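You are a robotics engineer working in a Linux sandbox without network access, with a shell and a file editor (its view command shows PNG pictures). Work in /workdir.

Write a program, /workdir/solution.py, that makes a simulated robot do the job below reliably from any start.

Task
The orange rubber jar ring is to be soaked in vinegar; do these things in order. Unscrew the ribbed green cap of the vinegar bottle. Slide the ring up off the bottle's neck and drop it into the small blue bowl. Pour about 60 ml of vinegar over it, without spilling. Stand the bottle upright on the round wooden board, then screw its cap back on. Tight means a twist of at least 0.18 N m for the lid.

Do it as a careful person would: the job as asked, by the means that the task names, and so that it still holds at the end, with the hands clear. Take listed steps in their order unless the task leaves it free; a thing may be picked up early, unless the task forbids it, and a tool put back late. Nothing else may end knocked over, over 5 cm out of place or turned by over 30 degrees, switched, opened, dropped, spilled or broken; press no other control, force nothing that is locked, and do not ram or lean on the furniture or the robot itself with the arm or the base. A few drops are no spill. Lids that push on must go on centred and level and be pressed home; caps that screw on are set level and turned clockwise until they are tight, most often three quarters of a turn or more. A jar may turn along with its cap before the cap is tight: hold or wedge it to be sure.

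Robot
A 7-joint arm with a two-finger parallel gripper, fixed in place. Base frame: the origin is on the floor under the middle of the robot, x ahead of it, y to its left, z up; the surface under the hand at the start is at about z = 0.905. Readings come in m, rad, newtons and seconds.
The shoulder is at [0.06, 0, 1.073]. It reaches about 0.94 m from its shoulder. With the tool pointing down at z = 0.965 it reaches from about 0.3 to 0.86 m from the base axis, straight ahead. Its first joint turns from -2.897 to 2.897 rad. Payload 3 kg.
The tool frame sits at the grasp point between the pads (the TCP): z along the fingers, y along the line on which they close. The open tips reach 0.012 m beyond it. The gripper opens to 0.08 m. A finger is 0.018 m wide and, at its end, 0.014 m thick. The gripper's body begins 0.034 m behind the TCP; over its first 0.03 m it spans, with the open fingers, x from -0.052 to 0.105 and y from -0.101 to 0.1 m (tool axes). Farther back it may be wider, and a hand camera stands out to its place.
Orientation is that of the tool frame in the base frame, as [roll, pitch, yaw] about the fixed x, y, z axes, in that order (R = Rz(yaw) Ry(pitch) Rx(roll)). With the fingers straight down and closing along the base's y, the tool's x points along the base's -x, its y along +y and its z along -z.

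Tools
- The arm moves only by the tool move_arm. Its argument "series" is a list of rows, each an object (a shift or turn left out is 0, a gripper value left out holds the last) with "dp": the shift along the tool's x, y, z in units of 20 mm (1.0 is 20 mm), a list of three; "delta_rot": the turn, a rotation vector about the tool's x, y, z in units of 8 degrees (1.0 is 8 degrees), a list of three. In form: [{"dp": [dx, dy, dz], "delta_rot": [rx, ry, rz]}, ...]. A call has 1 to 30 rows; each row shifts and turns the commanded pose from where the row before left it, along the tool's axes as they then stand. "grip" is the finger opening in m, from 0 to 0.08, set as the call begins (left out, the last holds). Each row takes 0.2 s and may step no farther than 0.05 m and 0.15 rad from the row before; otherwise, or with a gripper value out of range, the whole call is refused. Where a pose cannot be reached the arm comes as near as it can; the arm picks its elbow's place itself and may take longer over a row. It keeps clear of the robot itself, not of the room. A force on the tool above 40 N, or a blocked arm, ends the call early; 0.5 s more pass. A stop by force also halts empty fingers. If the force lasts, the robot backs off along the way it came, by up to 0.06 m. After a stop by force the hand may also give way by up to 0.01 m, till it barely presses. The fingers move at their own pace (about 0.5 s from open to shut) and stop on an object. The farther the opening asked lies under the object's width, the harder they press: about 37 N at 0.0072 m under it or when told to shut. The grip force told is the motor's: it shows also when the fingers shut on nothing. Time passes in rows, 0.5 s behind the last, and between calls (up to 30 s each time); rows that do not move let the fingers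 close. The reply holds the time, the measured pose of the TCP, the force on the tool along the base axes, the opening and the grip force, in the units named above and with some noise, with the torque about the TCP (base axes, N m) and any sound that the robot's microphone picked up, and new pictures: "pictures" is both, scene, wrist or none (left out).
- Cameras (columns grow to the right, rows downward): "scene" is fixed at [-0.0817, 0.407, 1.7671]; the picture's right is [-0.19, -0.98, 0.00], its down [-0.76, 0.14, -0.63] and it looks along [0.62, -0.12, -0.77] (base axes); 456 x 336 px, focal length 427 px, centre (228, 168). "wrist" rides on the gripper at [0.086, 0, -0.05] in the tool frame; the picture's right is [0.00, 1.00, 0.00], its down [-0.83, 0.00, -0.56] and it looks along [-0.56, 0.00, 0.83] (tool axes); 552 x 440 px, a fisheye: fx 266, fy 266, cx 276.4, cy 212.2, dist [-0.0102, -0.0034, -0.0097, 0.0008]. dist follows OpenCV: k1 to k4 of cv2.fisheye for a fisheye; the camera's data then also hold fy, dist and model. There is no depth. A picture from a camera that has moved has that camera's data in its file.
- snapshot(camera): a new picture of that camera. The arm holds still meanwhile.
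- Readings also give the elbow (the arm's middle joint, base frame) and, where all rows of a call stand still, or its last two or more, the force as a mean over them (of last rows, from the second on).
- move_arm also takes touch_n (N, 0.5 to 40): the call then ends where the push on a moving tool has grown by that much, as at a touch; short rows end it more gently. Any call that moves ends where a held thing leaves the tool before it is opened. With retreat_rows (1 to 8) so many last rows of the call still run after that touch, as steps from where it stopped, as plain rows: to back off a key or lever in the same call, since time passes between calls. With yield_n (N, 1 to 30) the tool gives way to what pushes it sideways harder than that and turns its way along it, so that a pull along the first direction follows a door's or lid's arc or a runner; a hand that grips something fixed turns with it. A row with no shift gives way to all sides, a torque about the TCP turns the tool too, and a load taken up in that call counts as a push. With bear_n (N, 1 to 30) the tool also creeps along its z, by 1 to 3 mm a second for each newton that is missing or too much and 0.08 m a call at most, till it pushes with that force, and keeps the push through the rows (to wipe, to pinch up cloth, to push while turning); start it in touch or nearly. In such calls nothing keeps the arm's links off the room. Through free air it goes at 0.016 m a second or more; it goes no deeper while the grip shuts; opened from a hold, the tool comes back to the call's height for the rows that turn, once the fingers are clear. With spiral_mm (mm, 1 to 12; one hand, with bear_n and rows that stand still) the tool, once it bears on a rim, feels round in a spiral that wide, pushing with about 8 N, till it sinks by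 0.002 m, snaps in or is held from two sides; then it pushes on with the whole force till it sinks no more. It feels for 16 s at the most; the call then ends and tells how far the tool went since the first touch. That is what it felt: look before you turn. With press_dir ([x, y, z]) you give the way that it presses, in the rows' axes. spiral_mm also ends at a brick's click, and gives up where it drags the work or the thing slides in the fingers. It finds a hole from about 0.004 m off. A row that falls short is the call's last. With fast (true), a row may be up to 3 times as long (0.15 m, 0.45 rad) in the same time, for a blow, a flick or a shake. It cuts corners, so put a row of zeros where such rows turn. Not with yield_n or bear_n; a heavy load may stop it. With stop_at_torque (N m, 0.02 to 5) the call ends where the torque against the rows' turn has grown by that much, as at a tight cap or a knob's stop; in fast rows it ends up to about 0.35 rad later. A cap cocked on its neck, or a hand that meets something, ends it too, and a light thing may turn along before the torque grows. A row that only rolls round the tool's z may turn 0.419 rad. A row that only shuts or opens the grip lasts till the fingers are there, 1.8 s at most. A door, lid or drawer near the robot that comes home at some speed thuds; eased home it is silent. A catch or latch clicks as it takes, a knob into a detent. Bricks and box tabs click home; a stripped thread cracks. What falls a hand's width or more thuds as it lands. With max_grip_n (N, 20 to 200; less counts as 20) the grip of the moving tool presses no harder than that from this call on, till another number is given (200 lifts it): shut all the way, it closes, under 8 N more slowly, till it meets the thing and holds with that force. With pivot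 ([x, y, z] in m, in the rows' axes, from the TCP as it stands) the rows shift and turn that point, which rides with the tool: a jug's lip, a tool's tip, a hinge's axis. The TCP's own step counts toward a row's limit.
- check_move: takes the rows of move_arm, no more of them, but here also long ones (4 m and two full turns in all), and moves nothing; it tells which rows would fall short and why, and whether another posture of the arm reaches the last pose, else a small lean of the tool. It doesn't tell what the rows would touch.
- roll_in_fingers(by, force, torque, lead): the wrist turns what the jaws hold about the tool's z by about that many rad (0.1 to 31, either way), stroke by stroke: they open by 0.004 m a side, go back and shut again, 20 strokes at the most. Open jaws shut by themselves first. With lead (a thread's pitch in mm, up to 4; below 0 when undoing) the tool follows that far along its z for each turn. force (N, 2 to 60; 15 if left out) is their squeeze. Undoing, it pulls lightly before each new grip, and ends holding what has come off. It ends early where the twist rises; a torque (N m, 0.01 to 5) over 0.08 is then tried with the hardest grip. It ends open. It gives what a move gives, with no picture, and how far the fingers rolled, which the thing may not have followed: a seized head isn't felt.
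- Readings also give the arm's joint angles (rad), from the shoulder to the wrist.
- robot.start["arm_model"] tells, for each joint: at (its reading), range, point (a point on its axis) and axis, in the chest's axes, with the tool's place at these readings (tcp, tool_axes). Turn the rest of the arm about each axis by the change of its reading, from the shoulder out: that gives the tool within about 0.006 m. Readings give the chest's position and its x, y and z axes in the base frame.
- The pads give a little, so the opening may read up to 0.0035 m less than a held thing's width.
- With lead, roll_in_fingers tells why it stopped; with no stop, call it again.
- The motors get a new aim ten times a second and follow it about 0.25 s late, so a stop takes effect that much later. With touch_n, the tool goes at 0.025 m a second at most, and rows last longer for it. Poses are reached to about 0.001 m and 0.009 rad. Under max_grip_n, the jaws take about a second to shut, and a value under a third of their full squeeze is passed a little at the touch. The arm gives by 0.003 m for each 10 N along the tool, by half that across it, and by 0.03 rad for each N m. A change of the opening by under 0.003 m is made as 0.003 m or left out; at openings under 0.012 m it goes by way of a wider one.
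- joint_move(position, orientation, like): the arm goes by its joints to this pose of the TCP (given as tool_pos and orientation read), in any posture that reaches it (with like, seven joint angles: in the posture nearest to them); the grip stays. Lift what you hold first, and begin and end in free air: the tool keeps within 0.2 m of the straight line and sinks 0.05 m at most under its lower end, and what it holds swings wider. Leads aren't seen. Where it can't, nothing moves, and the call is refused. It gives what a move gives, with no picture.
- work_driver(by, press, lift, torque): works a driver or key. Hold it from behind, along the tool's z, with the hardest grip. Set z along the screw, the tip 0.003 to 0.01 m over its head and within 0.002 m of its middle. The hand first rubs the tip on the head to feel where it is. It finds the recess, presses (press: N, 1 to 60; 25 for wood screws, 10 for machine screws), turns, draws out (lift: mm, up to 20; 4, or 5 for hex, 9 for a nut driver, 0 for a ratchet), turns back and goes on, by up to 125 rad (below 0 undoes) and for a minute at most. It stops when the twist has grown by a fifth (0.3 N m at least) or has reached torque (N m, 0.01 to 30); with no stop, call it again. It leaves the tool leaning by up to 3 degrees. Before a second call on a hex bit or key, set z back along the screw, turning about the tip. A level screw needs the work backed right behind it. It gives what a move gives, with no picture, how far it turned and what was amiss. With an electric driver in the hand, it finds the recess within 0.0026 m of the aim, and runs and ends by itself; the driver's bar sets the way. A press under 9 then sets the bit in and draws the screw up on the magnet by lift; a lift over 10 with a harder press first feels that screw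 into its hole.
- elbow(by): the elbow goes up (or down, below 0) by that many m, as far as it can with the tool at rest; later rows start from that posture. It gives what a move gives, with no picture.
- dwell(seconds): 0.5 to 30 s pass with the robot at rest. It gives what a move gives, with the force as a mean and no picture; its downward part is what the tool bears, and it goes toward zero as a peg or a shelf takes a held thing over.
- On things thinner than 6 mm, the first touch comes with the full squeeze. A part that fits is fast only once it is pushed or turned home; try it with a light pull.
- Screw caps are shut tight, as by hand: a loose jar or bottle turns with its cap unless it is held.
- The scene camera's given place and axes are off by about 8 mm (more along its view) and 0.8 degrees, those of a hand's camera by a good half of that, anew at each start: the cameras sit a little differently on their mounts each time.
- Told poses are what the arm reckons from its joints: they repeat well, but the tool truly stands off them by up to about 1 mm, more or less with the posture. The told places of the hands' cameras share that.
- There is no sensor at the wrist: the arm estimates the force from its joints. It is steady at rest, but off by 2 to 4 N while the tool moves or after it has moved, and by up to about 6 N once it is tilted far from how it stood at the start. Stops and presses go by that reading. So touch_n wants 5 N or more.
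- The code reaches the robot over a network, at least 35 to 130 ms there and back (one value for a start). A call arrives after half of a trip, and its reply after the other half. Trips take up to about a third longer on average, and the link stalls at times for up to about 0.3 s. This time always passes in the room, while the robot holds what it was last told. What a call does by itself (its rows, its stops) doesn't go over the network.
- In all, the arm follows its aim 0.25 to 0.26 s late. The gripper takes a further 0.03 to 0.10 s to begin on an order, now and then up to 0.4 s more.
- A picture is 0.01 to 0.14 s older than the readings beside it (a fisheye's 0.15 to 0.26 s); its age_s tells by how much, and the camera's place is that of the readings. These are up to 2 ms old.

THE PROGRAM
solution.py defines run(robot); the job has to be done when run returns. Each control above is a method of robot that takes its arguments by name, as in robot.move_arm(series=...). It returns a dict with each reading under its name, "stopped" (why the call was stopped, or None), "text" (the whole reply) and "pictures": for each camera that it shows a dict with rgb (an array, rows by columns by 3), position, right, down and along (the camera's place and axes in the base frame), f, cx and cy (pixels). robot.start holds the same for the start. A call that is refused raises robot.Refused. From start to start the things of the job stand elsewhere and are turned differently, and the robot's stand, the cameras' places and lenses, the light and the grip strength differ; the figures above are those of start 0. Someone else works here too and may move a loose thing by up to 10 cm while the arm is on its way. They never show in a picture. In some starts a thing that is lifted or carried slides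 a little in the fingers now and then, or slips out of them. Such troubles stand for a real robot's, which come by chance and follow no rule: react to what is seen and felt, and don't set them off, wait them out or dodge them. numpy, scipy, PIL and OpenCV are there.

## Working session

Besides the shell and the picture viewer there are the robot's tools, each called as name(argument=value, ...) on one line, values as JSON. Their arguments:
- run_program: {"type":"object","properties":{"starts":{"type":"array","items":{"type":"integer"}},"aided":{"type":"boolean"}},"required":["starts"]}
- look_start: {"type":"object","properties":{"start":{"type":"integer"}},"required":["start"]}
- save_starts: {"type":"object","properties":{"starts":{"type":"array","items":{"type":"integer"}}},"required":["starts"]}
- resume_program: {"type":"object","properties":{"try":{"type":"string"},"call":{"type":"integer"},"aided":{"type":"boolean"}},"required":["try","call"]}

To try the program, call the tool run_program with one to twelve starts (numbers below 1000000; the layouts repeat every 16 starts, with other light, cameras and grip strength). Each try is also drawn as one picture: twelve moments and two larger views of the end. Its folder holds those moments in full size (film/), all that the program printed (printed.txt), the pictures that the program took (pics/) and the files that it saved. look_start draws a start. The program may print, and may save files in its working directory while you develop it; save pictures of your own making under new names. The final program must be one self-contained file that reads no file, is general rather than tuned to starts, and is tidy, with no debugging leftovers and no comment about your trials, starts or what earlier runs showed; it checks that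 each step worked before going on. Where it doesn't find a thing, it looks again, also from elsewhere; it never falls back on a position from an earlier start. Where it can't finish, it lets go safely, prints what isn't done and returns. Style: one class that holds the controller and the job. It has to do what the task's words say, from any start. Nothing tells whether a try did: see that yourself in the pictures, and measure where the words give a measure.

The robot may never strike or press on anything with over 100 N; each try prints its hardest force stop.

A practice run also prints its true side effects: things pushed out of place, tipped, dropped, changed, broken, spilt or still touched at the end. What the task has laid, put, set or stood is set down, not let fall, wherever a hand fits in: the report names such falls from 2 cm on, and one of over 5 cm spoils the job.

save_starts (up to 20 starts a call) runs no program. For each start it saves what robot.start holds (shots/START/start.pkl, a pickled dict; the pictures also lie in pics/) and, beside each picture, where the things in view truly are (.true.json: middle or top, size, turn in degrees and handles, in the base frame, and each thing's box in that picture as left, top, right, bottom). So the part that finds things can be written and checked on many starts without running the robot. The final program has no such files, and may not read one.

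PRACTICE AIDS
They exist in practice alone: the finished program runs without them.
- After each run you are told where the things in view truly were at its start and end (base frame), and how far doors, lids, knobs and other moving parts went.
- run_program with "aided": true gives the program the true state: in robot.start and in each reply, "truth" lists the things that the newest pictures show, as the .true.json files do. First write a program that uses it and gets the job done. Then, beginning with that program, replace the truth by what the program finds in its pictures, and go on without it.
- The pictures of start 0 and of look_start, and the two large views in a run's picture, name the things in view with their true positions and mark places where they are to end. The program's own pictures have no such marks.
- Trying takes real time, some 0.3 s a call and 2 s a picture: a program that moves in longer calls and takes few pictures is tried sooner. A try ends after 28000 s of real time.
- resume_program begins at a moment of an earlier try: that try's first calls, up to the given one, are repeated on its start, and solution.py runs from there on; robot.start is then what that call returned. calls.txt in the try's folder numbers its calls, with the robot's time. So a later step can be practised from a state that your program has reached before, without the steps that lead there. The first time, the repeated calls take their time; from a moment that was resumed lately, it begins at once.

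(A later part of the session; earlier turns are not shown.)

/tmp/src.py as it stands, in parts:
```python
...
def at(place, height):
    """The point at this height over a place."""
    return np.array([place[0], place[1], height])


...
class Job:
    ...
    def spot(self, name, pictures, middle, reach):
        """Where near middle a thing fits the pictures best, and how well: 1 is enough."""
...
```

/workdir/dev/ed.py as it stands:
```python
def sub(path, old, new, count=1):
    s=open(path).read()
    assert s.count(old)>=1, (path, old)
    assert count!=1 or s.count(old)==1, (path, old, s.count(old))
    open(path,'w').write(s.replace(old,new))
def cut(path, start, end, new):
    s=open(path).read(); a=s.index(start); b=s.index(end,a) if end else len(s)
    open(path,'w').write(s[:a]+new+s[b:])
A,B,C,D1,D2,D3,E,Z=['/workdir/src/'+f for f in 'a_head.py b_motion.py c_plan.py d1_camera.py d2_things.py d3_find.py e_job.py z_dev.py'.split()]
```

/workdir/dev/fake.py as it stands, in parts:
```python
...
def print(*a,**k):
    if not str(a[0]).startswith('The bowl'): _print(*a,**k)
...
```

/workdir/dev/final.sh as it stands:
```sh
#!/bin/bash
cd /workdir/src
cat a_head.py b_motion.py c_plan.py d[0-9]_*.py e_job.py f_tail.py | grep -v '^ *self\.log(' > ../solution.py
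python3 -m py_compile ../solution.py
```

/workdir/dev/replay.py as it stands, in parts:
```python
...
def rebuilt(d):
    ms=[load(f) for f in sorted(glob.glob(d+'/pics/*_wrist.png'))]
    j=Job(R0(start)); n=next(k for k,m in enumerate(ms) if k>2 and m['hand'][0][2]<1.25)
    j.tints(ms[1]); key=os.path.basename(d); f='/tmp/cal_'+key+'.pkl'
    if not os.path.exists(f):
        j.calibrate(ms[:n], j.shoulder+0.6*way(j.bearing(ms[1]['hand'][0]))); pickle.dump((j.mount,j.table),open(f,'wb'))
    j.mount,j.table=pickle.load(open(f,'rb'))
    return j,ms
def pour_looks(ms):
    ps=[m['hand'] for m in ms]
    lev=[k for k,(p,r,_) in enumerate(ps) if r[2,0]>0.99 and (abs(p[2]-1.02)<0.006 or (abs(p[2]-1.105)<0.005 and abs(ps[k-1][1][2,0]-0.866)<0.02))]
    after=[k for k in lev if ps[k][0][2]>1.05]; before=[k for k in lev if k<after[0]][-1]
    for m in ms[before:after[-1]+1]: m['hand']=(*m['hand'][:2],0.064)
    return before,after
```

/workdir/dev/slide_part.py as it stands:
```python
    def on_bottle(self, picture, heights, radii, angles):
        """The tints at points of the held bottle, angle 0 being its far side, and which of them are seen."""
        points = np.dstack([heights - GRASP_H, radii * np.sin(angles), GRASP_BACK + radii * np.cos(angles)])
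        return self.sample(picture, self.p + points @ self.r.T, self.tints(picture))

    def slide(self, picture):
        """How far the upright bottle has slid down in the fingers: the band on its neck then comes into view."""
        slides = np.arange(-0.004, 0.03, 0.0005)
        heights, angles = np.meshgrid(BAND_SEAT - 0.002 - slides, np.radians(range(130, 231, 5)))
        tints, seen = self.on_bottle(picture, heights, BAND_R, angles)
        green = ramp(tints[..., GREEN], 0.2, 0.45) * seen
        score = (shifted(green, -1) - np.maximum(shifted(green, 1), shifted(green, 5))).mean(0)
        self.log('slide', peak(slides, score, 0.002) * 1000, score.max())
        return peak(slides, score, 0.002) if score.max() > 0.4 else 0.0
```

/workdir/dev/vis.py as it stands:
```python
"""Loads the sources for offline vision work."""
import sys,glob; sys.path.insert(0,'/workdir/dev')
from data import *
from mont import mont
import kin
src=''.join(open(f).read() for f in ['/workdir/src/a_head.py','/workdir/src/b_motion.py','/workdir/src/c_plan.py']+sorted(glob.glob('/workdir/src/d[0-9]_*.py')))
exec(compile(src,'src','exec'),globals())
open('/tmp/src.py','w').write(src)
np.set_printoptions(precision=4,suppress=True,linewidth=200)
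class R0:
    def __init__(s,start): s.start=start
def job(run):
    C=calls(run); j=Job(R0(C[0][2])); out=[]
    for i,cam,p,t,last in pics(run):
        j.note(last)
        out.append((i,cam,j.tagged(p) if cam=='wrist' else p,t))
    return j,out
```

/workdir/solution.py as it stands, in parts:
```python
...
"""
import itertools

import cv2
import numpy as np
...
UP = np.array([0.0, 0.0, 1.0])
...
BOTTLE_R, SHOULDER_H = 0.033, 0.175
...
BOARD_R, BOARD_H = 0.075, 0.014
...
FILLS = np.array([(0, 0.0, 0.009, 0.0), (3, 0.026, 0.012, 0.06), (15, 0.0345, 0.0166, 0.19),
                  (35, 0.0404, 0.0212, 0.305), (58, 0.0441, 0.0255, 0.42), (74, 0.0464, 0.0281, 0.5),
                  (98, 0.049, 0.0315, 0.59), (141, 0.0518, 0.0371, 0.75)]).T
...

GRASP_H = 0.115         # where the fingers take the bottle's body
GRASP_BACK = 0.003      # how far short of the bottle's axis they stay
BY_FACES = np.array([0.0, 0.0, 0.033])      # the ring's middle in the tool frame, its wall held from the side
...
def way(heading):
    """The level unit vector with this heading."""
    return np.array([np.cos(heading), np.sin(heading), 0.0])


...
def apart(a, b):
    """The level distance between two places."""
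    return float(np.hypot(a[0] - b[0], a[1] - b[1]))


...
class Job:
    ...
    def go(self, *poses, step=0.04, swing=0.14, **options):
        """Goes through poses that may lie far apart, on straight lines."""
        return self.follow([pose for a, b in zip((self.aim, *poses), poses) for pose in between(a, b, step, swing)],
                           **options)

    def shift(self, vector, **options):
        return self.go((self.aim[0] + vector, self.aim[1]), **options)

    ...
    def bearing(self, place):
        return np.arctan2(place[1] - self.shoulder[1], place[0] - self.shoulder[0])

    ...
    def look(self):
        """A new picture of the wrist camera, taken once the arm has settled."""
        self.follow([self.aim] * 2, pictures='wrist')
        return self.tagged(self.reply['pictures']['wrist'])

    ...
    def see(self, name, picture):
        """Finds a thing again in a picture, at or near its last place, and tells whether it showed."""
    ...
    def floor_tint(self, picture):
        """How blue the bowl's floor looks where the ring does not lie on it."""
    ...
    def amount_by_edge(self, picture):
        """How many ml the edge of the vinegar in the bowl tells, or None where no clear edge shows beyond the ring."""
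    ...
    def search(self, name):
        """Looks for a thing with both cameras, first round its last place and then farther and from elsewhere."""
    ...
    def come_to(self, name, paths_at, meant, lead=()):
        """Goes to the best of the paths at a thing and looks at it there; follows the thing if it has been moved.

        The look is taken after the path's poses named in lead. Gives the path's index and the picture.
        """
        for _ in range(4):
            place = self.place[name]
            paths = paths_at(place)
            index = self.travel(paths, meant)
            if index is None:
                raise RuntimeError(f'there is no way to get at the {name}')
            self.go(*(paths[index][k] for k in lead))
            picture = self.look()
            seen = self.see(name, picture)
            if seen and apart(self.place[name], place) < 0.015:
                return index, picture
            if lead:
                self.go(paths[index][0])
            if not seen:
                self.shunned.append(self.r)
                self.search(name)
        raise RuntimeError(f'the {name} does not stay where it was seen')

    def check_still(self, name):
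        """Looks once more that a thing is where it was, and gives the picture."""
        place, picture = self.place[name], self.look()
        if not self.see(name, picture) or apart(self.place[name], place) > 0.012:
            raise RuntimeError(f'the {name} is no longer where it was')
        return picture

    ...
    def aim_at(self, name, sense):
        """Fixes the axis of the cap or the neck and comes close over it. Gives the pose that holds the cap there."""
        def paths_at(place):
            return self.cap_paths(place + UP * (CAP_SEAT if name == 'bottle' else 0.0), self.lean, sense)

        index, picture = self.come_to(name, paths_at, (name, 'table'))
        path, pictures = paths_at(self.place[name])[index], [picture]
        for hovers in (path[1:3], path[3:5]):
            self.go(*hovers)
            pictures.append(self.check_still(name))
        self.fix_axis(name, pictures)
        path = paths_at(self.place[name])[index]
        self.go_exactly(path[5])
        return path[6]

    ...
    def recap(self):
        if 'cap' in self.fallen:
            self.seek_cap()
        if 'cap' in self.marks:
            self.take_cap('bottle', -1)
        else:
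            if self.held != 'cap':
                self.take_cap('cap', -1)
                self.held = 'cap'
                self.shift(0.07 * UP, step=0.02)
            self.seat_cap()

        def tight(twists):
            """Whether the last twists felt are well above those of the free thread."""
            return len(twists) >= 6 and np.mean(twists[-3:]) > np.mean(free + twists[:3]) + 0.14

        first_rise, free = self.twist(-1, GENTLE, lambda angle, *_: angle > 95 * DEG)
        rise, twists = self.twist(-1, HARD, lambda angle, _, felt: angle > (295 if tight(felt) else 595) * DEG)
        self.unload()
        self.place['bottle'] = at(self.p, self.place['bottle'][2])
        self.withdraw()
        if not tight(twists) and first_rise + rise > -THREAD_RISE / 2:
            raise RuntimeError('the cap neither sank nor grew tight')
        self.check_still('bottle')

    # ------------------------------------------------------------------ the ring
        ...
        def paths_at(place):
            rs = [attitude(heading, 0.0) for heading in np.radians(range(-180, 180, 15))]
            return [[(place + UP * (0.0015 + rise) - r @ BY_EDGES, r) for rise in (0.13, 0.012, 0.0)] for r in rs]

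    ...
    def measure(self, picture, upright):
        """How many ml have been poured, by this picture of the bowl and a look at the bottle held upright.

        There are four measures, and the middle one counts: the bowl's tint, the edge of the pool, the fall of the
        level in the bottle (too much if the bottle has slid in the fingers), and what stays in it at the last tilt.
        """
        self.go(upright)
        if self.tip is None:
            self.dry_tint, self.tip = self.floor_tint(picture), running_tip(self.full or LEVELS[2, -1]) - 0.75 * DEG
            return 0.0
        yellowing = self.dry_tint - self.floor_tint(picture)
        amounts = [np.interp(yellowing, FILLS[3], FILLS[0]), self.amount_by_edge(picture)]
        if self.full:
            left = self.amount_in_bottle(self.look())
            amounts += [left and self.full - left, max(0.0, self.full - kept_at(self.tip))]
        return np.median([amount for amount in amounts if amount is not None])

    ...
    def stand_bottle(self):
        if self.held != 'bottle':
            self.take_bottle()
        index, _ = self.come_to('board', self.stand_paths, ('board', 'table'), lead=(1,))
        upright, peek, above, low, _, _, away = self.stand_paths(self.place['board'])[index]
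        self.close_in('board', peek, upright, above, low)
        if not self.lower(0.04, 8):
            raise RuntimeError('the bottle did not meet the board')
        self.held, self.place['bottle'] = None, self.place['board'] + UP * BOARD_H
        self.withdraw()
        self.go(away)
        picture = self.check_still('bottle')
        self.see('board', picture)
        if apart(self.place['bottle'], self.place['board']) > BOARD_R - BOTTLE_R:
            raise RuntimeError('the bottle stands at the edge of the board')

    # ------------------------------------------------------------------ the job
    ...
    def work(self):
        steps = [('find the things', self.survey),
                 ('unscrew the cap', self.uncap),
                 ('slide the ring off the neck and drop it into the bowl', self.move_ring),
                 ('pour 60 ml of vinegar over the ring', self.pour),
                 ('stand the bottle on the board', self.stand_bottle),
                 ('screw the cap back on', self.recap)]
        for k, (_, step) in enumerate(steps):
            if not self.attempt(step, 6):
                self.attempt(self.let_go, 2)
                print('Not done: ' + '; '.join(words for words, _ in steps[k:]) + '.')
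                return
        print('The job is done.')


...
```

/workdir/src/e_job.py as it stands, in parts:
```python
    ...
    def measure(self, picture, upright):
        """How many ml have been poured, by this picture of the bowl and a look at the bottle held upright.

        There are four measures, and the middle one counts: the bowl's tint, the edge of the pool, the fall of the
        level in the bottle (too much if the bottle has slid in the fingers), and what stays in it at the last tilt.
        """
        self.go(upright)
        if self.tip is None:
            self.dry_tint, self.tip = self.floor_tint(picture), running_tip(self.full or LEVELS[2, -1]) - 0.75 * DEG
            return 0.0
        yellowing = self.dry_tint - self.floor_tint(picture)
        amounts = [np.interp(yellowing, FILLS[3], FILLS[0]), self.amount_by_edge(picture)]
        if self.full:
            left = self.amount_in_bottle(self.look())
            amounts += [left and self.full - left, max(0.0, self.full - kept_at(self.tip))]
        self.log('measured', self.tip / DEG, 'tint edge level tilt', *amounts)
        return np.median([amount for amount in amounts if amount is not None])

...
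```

```bash
cd /workdir/dev; cat > /tmp/t.py <<'E'
import sys; sys.path.insert(0,'/workdir/dev')
from replay import *
d='/workdir/runs/046_start306'
j,ms=rebuilt(d); before,after=pour_looks(ms)
ks=[k for k in range(after[-1],len(ms)) if ms[k]['hand'][0][2]<1.0]
ims=[]
for k in ks[:6]:
    p=ms[k]['hand'][0]; pl,s=j.spot('cap',[ms[k]],at(p,j.table),0.13); print(ms[k]['file'],p.round(3),np.degrees(np.arccos(-ms[k]['hand'][1][2,2])).round(),pl.round(4),round(s,2)); ims.append(ms[k]['rgb'])
while len(ims)<6: ims.append(ims[0]*0)
Image.fromarray(np.vstack([np.hstack(ims[:3]),np.hstack(ims[3:6])])).save('/tmp/m.png')
E
python3 /tmp/t.py
```

```text
195_wrist.png [0.54  0.126 0.983] 18.0 [0.5574 0.1371 0.9054] 1.56
197_wrist.png [0.542 0.137 0.983] 18.0 [0.5584 0.135  0.9054] 1.57
199_wrist.png [0.545 0.148 0.984] 18.0 [0.5476 0.1409 0.9054] 1.45
209_wrist.png [0.534 0.134 0.984] 18.0 [0.5585 0.1364 0.9054] 1.55
211_wrist.png [0.543 0.141 0.984] 18.0 [0.5475 0.1379 0.9054] 1.35
213_wrist.png [0.549 0.15  0.984] 18.0 [0.5564 0.1314 0.9054] 1.57
```

View /tmp/m.png

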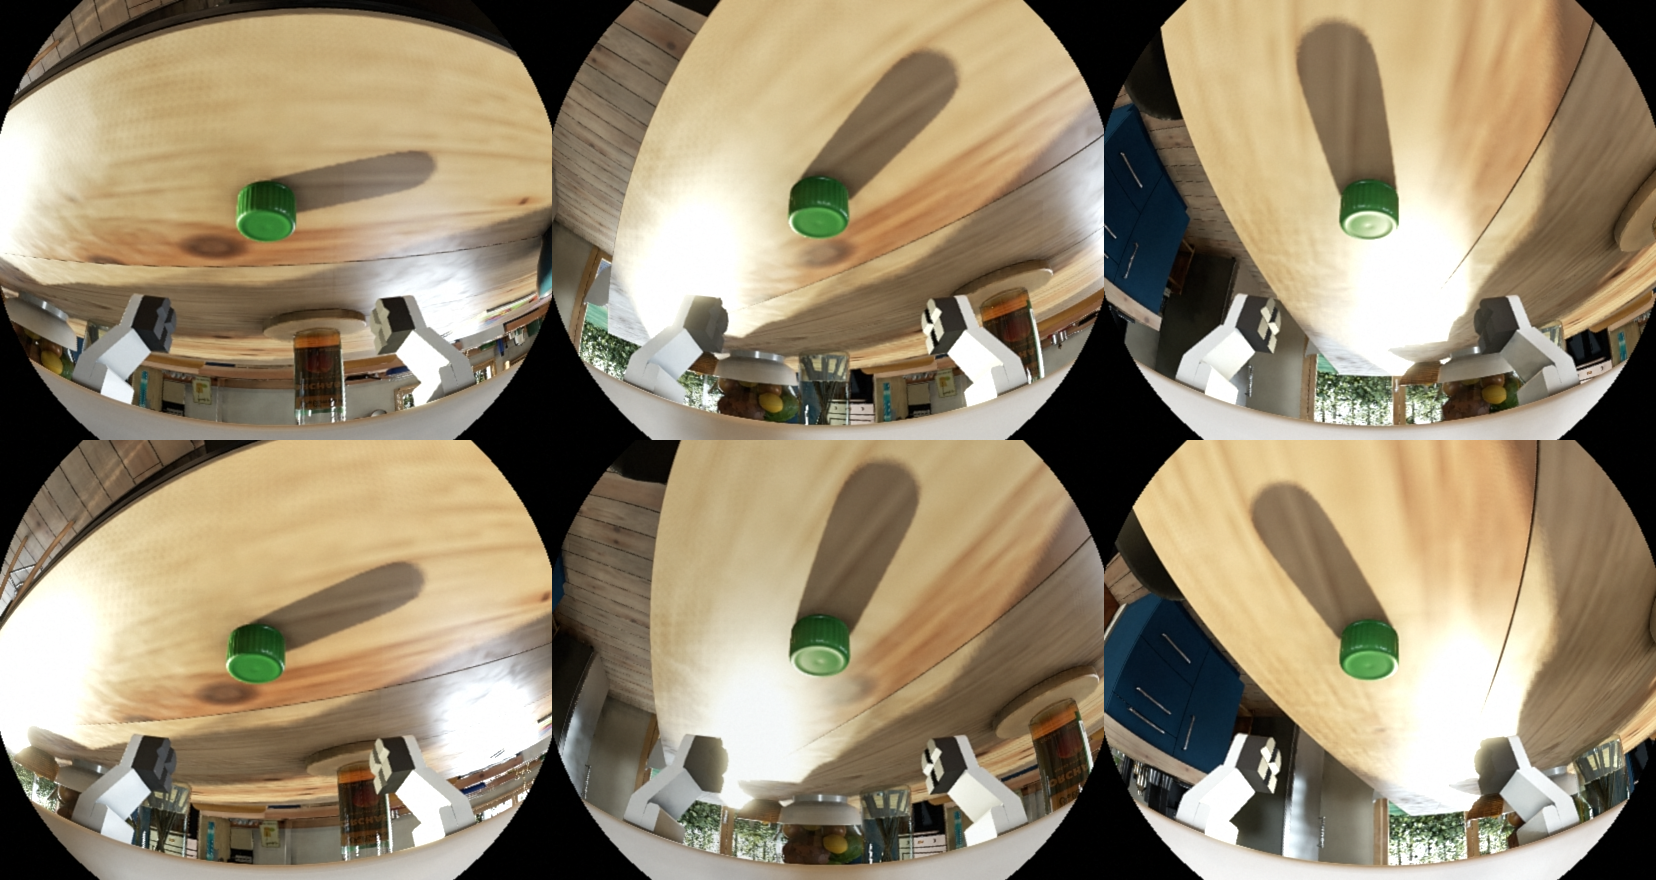

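```bash
cd /workdir/dev; cat > /tmp/e.py <<'E'
from ed import *
sub(A, '''
GRASP_H = 0.115 ''', '''MOVED = 0.016           # a thing seen this far from its place counts as moved

GRASP_H = 0.115 ''')
sub(E, "if seen and apart(self.place[name], place) < 0.015:", "if seen and apart(self.place[name], place) < MOVED:")
sub(E, "or apart(self.place[name], place) > 0.012:", "or apart(self.place[name], place) > MOVED:")
sub(E, '''        path, pictures = paths_at(self.place[name])[index], [picture]
        for hovers in (path[1:3], path[3:5]):
            self.go(*hovers)
            pictures.append(self.check_still(name))
''', '''        path, pictures, places = paths_at(self.place[name])[index], [picture], [self.place[name]]
        for hovers in (path[1:3], path[3:5]):
            self.go(*hovers)
            pictures.append(self.check_still(name))
            places.append(self.place[name])
        self.place[name] = np.median(places, axis=0)
''')
cut(E, '''        There are four measures''', '''        self.go(upright)''', '''        The middle one of several measures counts: the bowl's tint (twice, as the steadiest), the edge of the pool,
        the fall of the level in the bottle (too much if it has slid in the fingers), and what stays in at the last tilt.
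        """
''')
sub(E, '''        yellowing = self.dry_tint - self.floor_tint(picture)
        amounts = [np.interp(yellowing, FILLS[3], FILLS[0]), self.amount_by_edge(picture)]
''', '''        by_tint = np.interp(self.dry_tint - self.floor_tint(picture), FILLS[3], FILLS[0])
        amounts = [by_tint, by_tint, self.amount_by_edge(picture)]
''')
sub(E, "        return np.median([amount for amount in amounts if amount is not None])", "        return median_low(amount for amount in amounts if amount is not None)")
sub(E, "'tint edge level tilt', *amounts)", "'tint edge level tilt', *amounts[1:])")
sub(A, "import itertools\n", "import itertools\nfrom statistics import median_low\n")
sub(E, '''            raise RuntimeError('the cap neither sank nor grew tight')
        self.check_still('bottle')
''', '''            raise RuntimeError('the cap neither sank nor grew tight')
''')
sub(E, '''        picture = self.check_still('bottle')
        self.see('board', picture)
        if apart(self.place['bottle'], self.place['board']) > BOARD_R - BOTTLE_R:
            raise RuntimeError('the bottle stands at the edge of the board')
''', '''        self.check_standing()

    def check_standing(self):
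        picture = self.look()
        self.see('board', picture)
        if not self.see('bottle', picture):
            self.search('bottle')
        if apart(self.place['bottle'], self.place['board']) > BOARD_R - BOTTLE_R:
            raise RuntimeError('the bottle is not well on the board')

    def leave(self):
        self.check_standing()
        self.shift(0.04 * UP - 0.06 * way(self.bearing(self.p)))
''')
sub(E, '''                 ('screw the cap back on', self.recap)]''', '''                 ('screw the cap back on', self.recap),
                 ('leave the capped bottle standing on the board', self.leave)]''')
E
PYTHONPATH=. python3 /tmp/e.py; cd ..; dev/final.sh;  awk 'length>120{print FILENAME": "FNR": "length}' solution.py; sed -n '/def measure/,/def run_out/p' solution.py; sed -n '48,58p' solution.py
```

```text
solution.py: 1304: 121
    def measure(self, picture, upright):
        """How many ml have been poured, by this picture of the bowl and a look at the bottle held upright.

        The middle one of several measures counts: the bowl's tint (twice, as the steadiest), the edge of the pool,
        the fall of the level in the bottle (too much if it has slid in the fingers), and what stays in at the last tilt.
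        """
        self.go(upright)
        if self.tip is None:
            self.dry_tint, self.tip = self.floor_tint(picture), running_tip(self.full or LEVELS[2, -1]) - 0.75 * DEG
            return 0.0
        by_tint = np.interp(self.dry_tint - self.floor_tint(picture), FILLS[3], FILLS[0])
        amounts = [by_tint, by_tint, self.amount_by_edge(picture)]
        if self.full:
            left = self.amount_in_bottle(self.look())
            amounts += [left and self.full - left, max(0.0, self.full - kept_at(self.tip))]
        return median_low(amount for amount in amounts if amount is not None)

    def run_out(self, tip, ready, further):
    'ring': (GREEN, 25.0, {RING_R: 1, RING_HOLE_R: -1}),
    'bowl': (BLUE, 12.0, {BOWL_R + 0.001: -1}),
    'board': (LIGHT, 10.0, {BOARD_R: -1}),
}

ENOUGH = {'cap': 0.5, 'ring': 0.35, 'band': 0.48, 'bowl': 0.42, 'board': 0.48}   # the least fit that counts as seen
MOVED = 0.016           # a thing seen this far from its place counts as moved

GRASP_H = 0.115         # where the fingers take the bottle's body
GRASP_BACK = 0.003      # how far short of the bottle's axis they stay
BY_FACES = np.array([0.0, 0.0, 0.033])      # the ring's middle in the tool frame, its wall held from the side
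```

```bash
cd /workdir; sed -i 's/(too much if it has slid in the fingers), and what stays in at the last tilt\./(too much if it has slid in the fingers), and what the last tilt leaves./' src/e_job.py; dev/final.sh; awk 'length>120{print FILENAME": "FNR": "length}' solution.py; md5sum solution.py
```

```text
37c24b5875c09736b03e8faad82059f5  solution.py
```

run_program(starts=[308,309,310,311,312,313,314,315,320,321,322,323])

```text
start 308: the program ran to its end; ended at 410 s after 274 calls; force stops 0; side effects: none; picture: runs/047_start308/film.png
truly, at the start (base frame, m): condiment bottle middle [0.537, 0.457, 1.021], turned 174.0 degrees; rubber jar seal middle [0.537, 0.457, 1.077], turned 174.0 degrees; small bowl middle [0.276, 0.497, 0.938], turned -102.0 degrees; round cheese board middle [0.672, 0.375, 0.912], turned 46.0 degrees; lid middle [0.537, 0.457, 1.132], turned 174.0 degrees
truly, at the end (base frame, m): condiment bottle middle [0.682, 0.367, 1.035], turned -16.0 degrees; small bowl middle [0.276, 0.497, 0.938], turned -102.0 degrees; round cheese board middle [0.673, 0.374, 0.912], turned 45.0 degrees; lid middle [0.682, 0.367, 1.146], turned -90.0 degrees
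Trouble: the bottle left the fingers.
The bowl holds about 60 ml.
The job is done.

start 309: the program ran to its end; ended at 423 s after 280 calls; force stops 0; side effects: none; picture: runs/047_start309/film.png
truly, at the start (base frame, m): condiment bottle middle [0.75, 0.145, 1.021], turned 95.0 degrees; rubber jar seal middle [0.75, 0.145, 1.077], turned 95.0 degrees; small bowl middle [0.556, 0.128, 0.938], turned 55.0 degrees; round cheese board middle [0.579, -0.181, 0.912], turned -70.0 degrees
truly, at the end (base frame, m): condiment bottle middle [0.578, -0.183, 1.035], turned 164.0 degrees; small bowl middle [0.556, 0.128, 0.938], turned 55.0 degrees; round cheese board middle [0.58, -0.181, 0.912], turned -71.0 degrees; lid middle [0.578, -0.183, 1.146], turned -6.0 degrees
The bowl holds about 66 ml.
The job is done.

start 310: the program ran to its end; ended at 492 s after 384 calls; force stops 0; side effects: none; picture: runs/047_start310/film.png
truly, at the start (base frame, m): condiment bottle middle [0.491, 0.613, 1.021], turned 8.0 degrees; rubber jar seal middle [0.491, 0.613, 1.077], turned 8.0 degrees; small bowl middle [0.473, 0.408, 0.938], turned 11.0 degrees; round cheese board middle [0.77, 0.36, 0.912], turned -23.0 degrees; lid middle [0.491, 0.613, 1.132], turned 8.0 degrees
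truly, at the end (base frame, m): condiment bottle middle [0.777, 0.353, 1.035], turned -165.0 degrees; small bowl middle [0.473, 0.408, 0.938], turned 11.0 degrees; round cheese board middle [0.771, 0.36, 0.912], turned -25.0 degrees; lid middle [0.777, 0.353, 1.146], turned -155.0 degrees
The bowl holds about 60 ml.
The job is done.

start 311: the program ran to its end; ended at 497 s after 336 calls; force stops 0; side effects: none; picture: runs/047_start311/film.png
truly, at the start (base frame, m): condiment bottle middle [0.622, 0.069, 1.021], turned 131.0 degrees; rubber jar seal middle [0.622, 0.069, 1.077], turned 131.0 degrees; small bowl middle [0.699, 0.221, 0.938], turned 53.0 degrees; round cheese board middle [0.733, -0.294, 0.912], turned -7.0 degrees; lid middle [0.622, 0.069, 1.132], turned 131.0 degrees
truly, at the end (base frame, m): condiment bottle middle [0.731, -0.29, 1.035], turned -30.0 degrees; small bowl middle [0.699, 0.221, 0.938], turned 53.0 degrees; round cheese board middle [0.733, -0.294, 0.912], turned -8.0 degrees; lid middle [0.731, -0.29, 1.146], turned -44.0 degrees; lilac bunch middle [0.476, -0.552, 1.231], turned 135.0 degrees; tall vase middle [0.488, -0.573, 1.055], turned 135.0 degrees
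Trouble: the bottle left the fingers.
The bowl holds about 63 ml.
The job is done.

start 312: the program ran to its end; ended at 382 s after 256 calls; force stops 0; side effects: none; picture: runs/047_start312/film.png
truly, at the start (base frame, m): condiment bottle middle [0.576, 0.382, 1.021], turned 23.0 degrees; rubber jar seal middle [0.576, 0.382, 1.077], turned 23.0 degrees; small bowl middle [0.439, 0.424, 0.938], turned 131.0 degrees; round cheese board middle [0.576, 0.154, 0.912], turned 131.0 degrees; lid middle [0.576, 0.382, 1.132], turned 23.0 degrees
truly, at the end (base frame, m): condiment bottle middle [0.575, 0.151, 1.035], turned -94.0 degrees; small bowl middle [0.439, 0.424, 0.938], turned 131.0 degrees; round cheese board middle [0.576, 0.154, 0.912], turned 130.0 degrees; lid middle [0.575, 0.151, 1.146], turned -39.0 degrees
The bowl holds about 60 ml.
The job is done.

start 313: the program ran to its end; ended at 377 s after 250 calls; force stops 0; side effects: none; picture: runs/047_start313/film.png
truly, at the start (base frame, m): condiment bottle middle [0.355, 0.379, 1.021], turned -164.0 degrees; rubber jar seal middle [0.355, 0.379, 1.077], turned -164.0 degrees; small bowl middle [0.437, 0.578, 0.938], turned 111.0 degrees; round cheese board middle [0.65, 0.391, 0.912], turned 104.0 degrees; lid middle [0.355, 0.379, 1.132], turned -164.0 degrees
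truly, at the end (base frame, m): condiment bottle middle [0.64, 0.392, 1.035], turned -14.0 degrees; small bowl middle [0.437, 0.579, 0.938], turned 111.0 degrees; round cheese board middle [0.649, 0.392, 0.912], turned 103.0 degrees; lid middle [0.64, 0.392, 1.146], turned -105.0 degrees
The bowl holds about 60 ml.
The job is done.

start 314: the program ran to its end; ended at 462 s after 346 calls; force stops 0; side effects: none; picture: runs/047_start314/film.png
truly, at the start (base frame, m): condiment bottle middle [0.584, 0.641, 1.021], turned -169.0 degrees; rubber jar seal middle [0.584, 0.641, 1.077], turned -169.0 degrees; small bowl middle [0.303, 0.512, 0.938], turned -8.0 degrees; round cheese board middle [0.679, 0.341, 0.912], turned 56.0 degrees; lid middle [0.584, 0.641, 1.132], turned -169.0 degrees
truly, at the end (base frame, m): condiment bottle middle [0.679, 0.34, 1.035], turned 32.0 degrees; small bowl middle [0.303, 0.512, 0.938], turned -8.0 degrees; round cheese board middle [0.679, 0.341, 0.912], turned 55.0 degrees; lid middle [0.679, 0.34, 1.146], turned -120.0 degrees
The bowl holds about 58 ml.
The job is done.

start 315: the program ran to its end; ended at 363 s after 246 calls; force stops 0; side effects: none; picture: runs/047_start315/film.png
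truly, at the start (base frame, m): condiment bottle middle [0.459, 0.248, 1.021], turned 18.0 degrees; rubber jar seal middle [0.459, 0.248, 1.077], turned 18.0 degrees; small bowl middle [0.509, 0.42, 0.938], turned 82.0 degrees; round cheese board middle [0.671, 0.247, 0.912], turned 41.0 degrees; lid middle [0.459, 0.248, 1.132], turned 18.0 degrees
truly, at the end (base frame, m): condiment bottle middle [0.677, 0.243, 1.035], turned -162.0 degrees; small bowl middle [0.509, 0.42, 0.938], turned 82.0 degrees; round cheese board middle [0.672, 0.247, 0.912], turned 40.0 degrees; lid middle [0.677, 0.243, 1.146], turned -101.0 degrees
The bowl holds about 73 ml.
The job is done.

start 320: the program ran to its end; ended at 351 s after 232 calls; force stops 0; side effects: none; picture: runs/047_start320/film.png
truly, at the start (base frame, m): condiment bottle middle [0.482, 0.576, 1.021], turned -107.0 degrees; rubber jar seal middle [0.482, 0.576, 1.077], turned -107.0 degrees; small bowl middle [0.363, 0.515, 0.938], turned -133.0 degrees; round cheese board middle [0.537, 0.178, 0.912], turned 72.0 degrees
truly, at the end (base frame, m): condiment bottle middle [0.545, 0.177, 1.035], turned 97.0 degrees; small bowl middle [0.363, 0.515, 0.938], turned -133.0 degrees; round cheese board middle [0.538, 0.179, 0.912], turned 71.0 degrees; lid middle [0.545, 0.177, 1.146], turned 46.0 degrees
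The bowl holds about 69 ml.
The job is done.

start 321: the program ran to its end; ended at 344 s after 231 calls; force stops 0; side effects: none; picture: runs/047_start321/film.png
truly, at the start (base frame, m): condiment bottle middle [0.547, 0.393, 1.021], turned 179.0 degrees; rubber jar seal middle [0.547, 0.393, 1.077], turned 179.0 degrees; small bowl middle [0.264, 0.406, 0.938], turned -17.0 degrees; round cheese board middle [0.586, 0.096, 0.912], turned 130.0 degrees
truly, at the end (base frame, m): condiment bottle middle [0.583, 0.095, 1.035], turned 56.0 degrees; small bowl middle [0.264, 0.406, 0.938], turned -17.0 degrees; round cheese board middle [0.587, 0.096, 0.912], turned 129.0 degrees; lid middle [0.583, 0.095, 1.146], turned -11.0 degrees
The bowl holds about 61 ml.
The job is done.

start 322: the program ran to its end; ended at 391 s after 260 calls; force stops 0; side effects: none; picture: runs/047_start322/film.png
truly, at the start (base frame, m): condiment bottle middle [0.493, 0.317, 1.021], turned 171.0 degrees; rubber jar seal middle [0.493, 0.317, 1.077], turned 171.0 degrees; small bowl middle [0.357, 0.422, 0.938], turned 109.0 degrees; round cheese board middle [0.721, 0.356, 0.912], turned 54.0 degrees
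truly, at the end (base frame, m): condiment bottle middle [0.72, 0.357, 1.035], turned 25.0 degrees; small bowl middle [0.357, 0.422, 0.938], turned 109.0 degrees; round cheese board middle [0.722, 0.357, 0.912], turned 53.0 degrees; lid middle [0.72, 0.357, 1.146], turned -102.0 degrees
The bowl holds about 57 ml.
The job is done.

start 323: the program ran to its end; ended at 470 s after 354 calls; force stops 0; side effects: none; picture: runs/047_start323/film.png
truly, at the start (base frame, m): condiment bottle middle [0.547, 0.622, 1.021], turned 172.0 degrees; rubber jar seal middle [0.547, 0.622, 1.077], turned 172.0 degrees; small bowl middle [0.397, 0.52, 0.938], turned -109.0 degrees; round cheese board middle [0.751, 0.421, 0.912], turned 7.0 degrees
truly, at the end (base frame, m): condiment bottle middle [0.755, 0.42, 1.035], turned -8.0 degrees; small bowl middle [0.397, 0.52, 0.938], turned -109.0 degrees; round cheese board middle [0.751, 0.421, 0.912], turned 6.0 degrees; lid middle [0.755, 0.42, 1.146], turned 4.0 degrees; lilac bunch middle [1.047, 0.194, 1.231], turned -135.0 degrees
The bowl holds about 60 ml.
The job is done.
```

```bash
cd /workdir; md5sum solution.py; wc -l solution.py; cd dev; timeout 550 python3 t_check.py 047 2>&1 | tail -70
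```

```text
37c24b5875c09736b03e8faad82059f5  solution.py
1426 solution.py
047_start308 full 357 s0.91 [tint 25 edge None level 23 (raw 27 slide 1 s0.52)] [tint 60 edge 61 level 55 (raw 59 slide 1 s0.90)] | 60 ml
047_start309 full 344 s0.99 [tint 57 edge None level 54 (raw 54 slide 0 s0.98)] [tint 66 edge 65 level 67 (raw 67 slide 0 s0.99)] | 66 ml
047_start310 full 363 s0.95 [tint 53 edge 45 level 42 (raw 42 slide 0 s0.83)] [tint 69 edge 59 level 57 (raw 57 slide 0 s0.83)] | 60 ml
047_start311 full 371 s0.93 [tint 31 edge None level 18 (raw 28 slide 4 s0.89)] [tint 63 edge 63 level 50 (raw 62 slide 4 s0.87)] | 63 ml
047_start312 full 355 s0.99 [tint 39 edge None level 39 (raw 39 slide 0 s0.78)] [tint 60 edge 59 level 59 (raw 59 slide 0 s0.96)] | 60 ml
047_start313 full 316 s0.84 [tint 29 edge None level 27 (raw 27 slide 0 s0.79)] [tint 60 edge 59 level 57 (raw 57 slide 0 s0.65)] | 60 ml
047_start314 full 305 s0.90 [tint 44 edge None level 40 (raw 40 slide 0 s0.70)] [tint 63 edge 38 level 61 (raw 61 slide 0 s0.51)] [tint 83 edge 53 level 76 (raw 76 slide 0 s0.49)] | 58 ml
047_start315 full 413 s0.85 [tint 39 edge None level 36 (raw 82 slide 15 s0.88)] [tint 73 edge 71 level 66 (raw 123 slide 20 s0.99)] | 73 ml
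047_start320 full 314 s0.98 [tint 30 edge None level 28 (raw 28 slide 0 s0.88)] [tint 69 edge 66 level 75 (raw 75 slide 0 s0.81)] | 69 ml
047_start321 full 422 s0.72 [tint 39 edge 37 level 36 (raw 36 slide 0 s0.76)] [tint 61 edge 60 level 56 (raw 92 slide 13 s0.95)] | 61 ml
047_start322 full 336 s0.74 [tint 38 edge 37 level 37 (raw 37 slide 0 s0.90)] [tint 57 edge 57 level 56 (raw 56 slide 0 s0.85)] | 57 ml
047_start323 full 407 s0.95 [tint 29 edge None level 31 (raw 31 slide 0 s0.94)] [tint 54 edge 54 level 53 (raw 53 slide 0 s0.98)] [tint 60 edge 60 level 53 (raw 53 slide 0 s0.91)] | 60 ml
```

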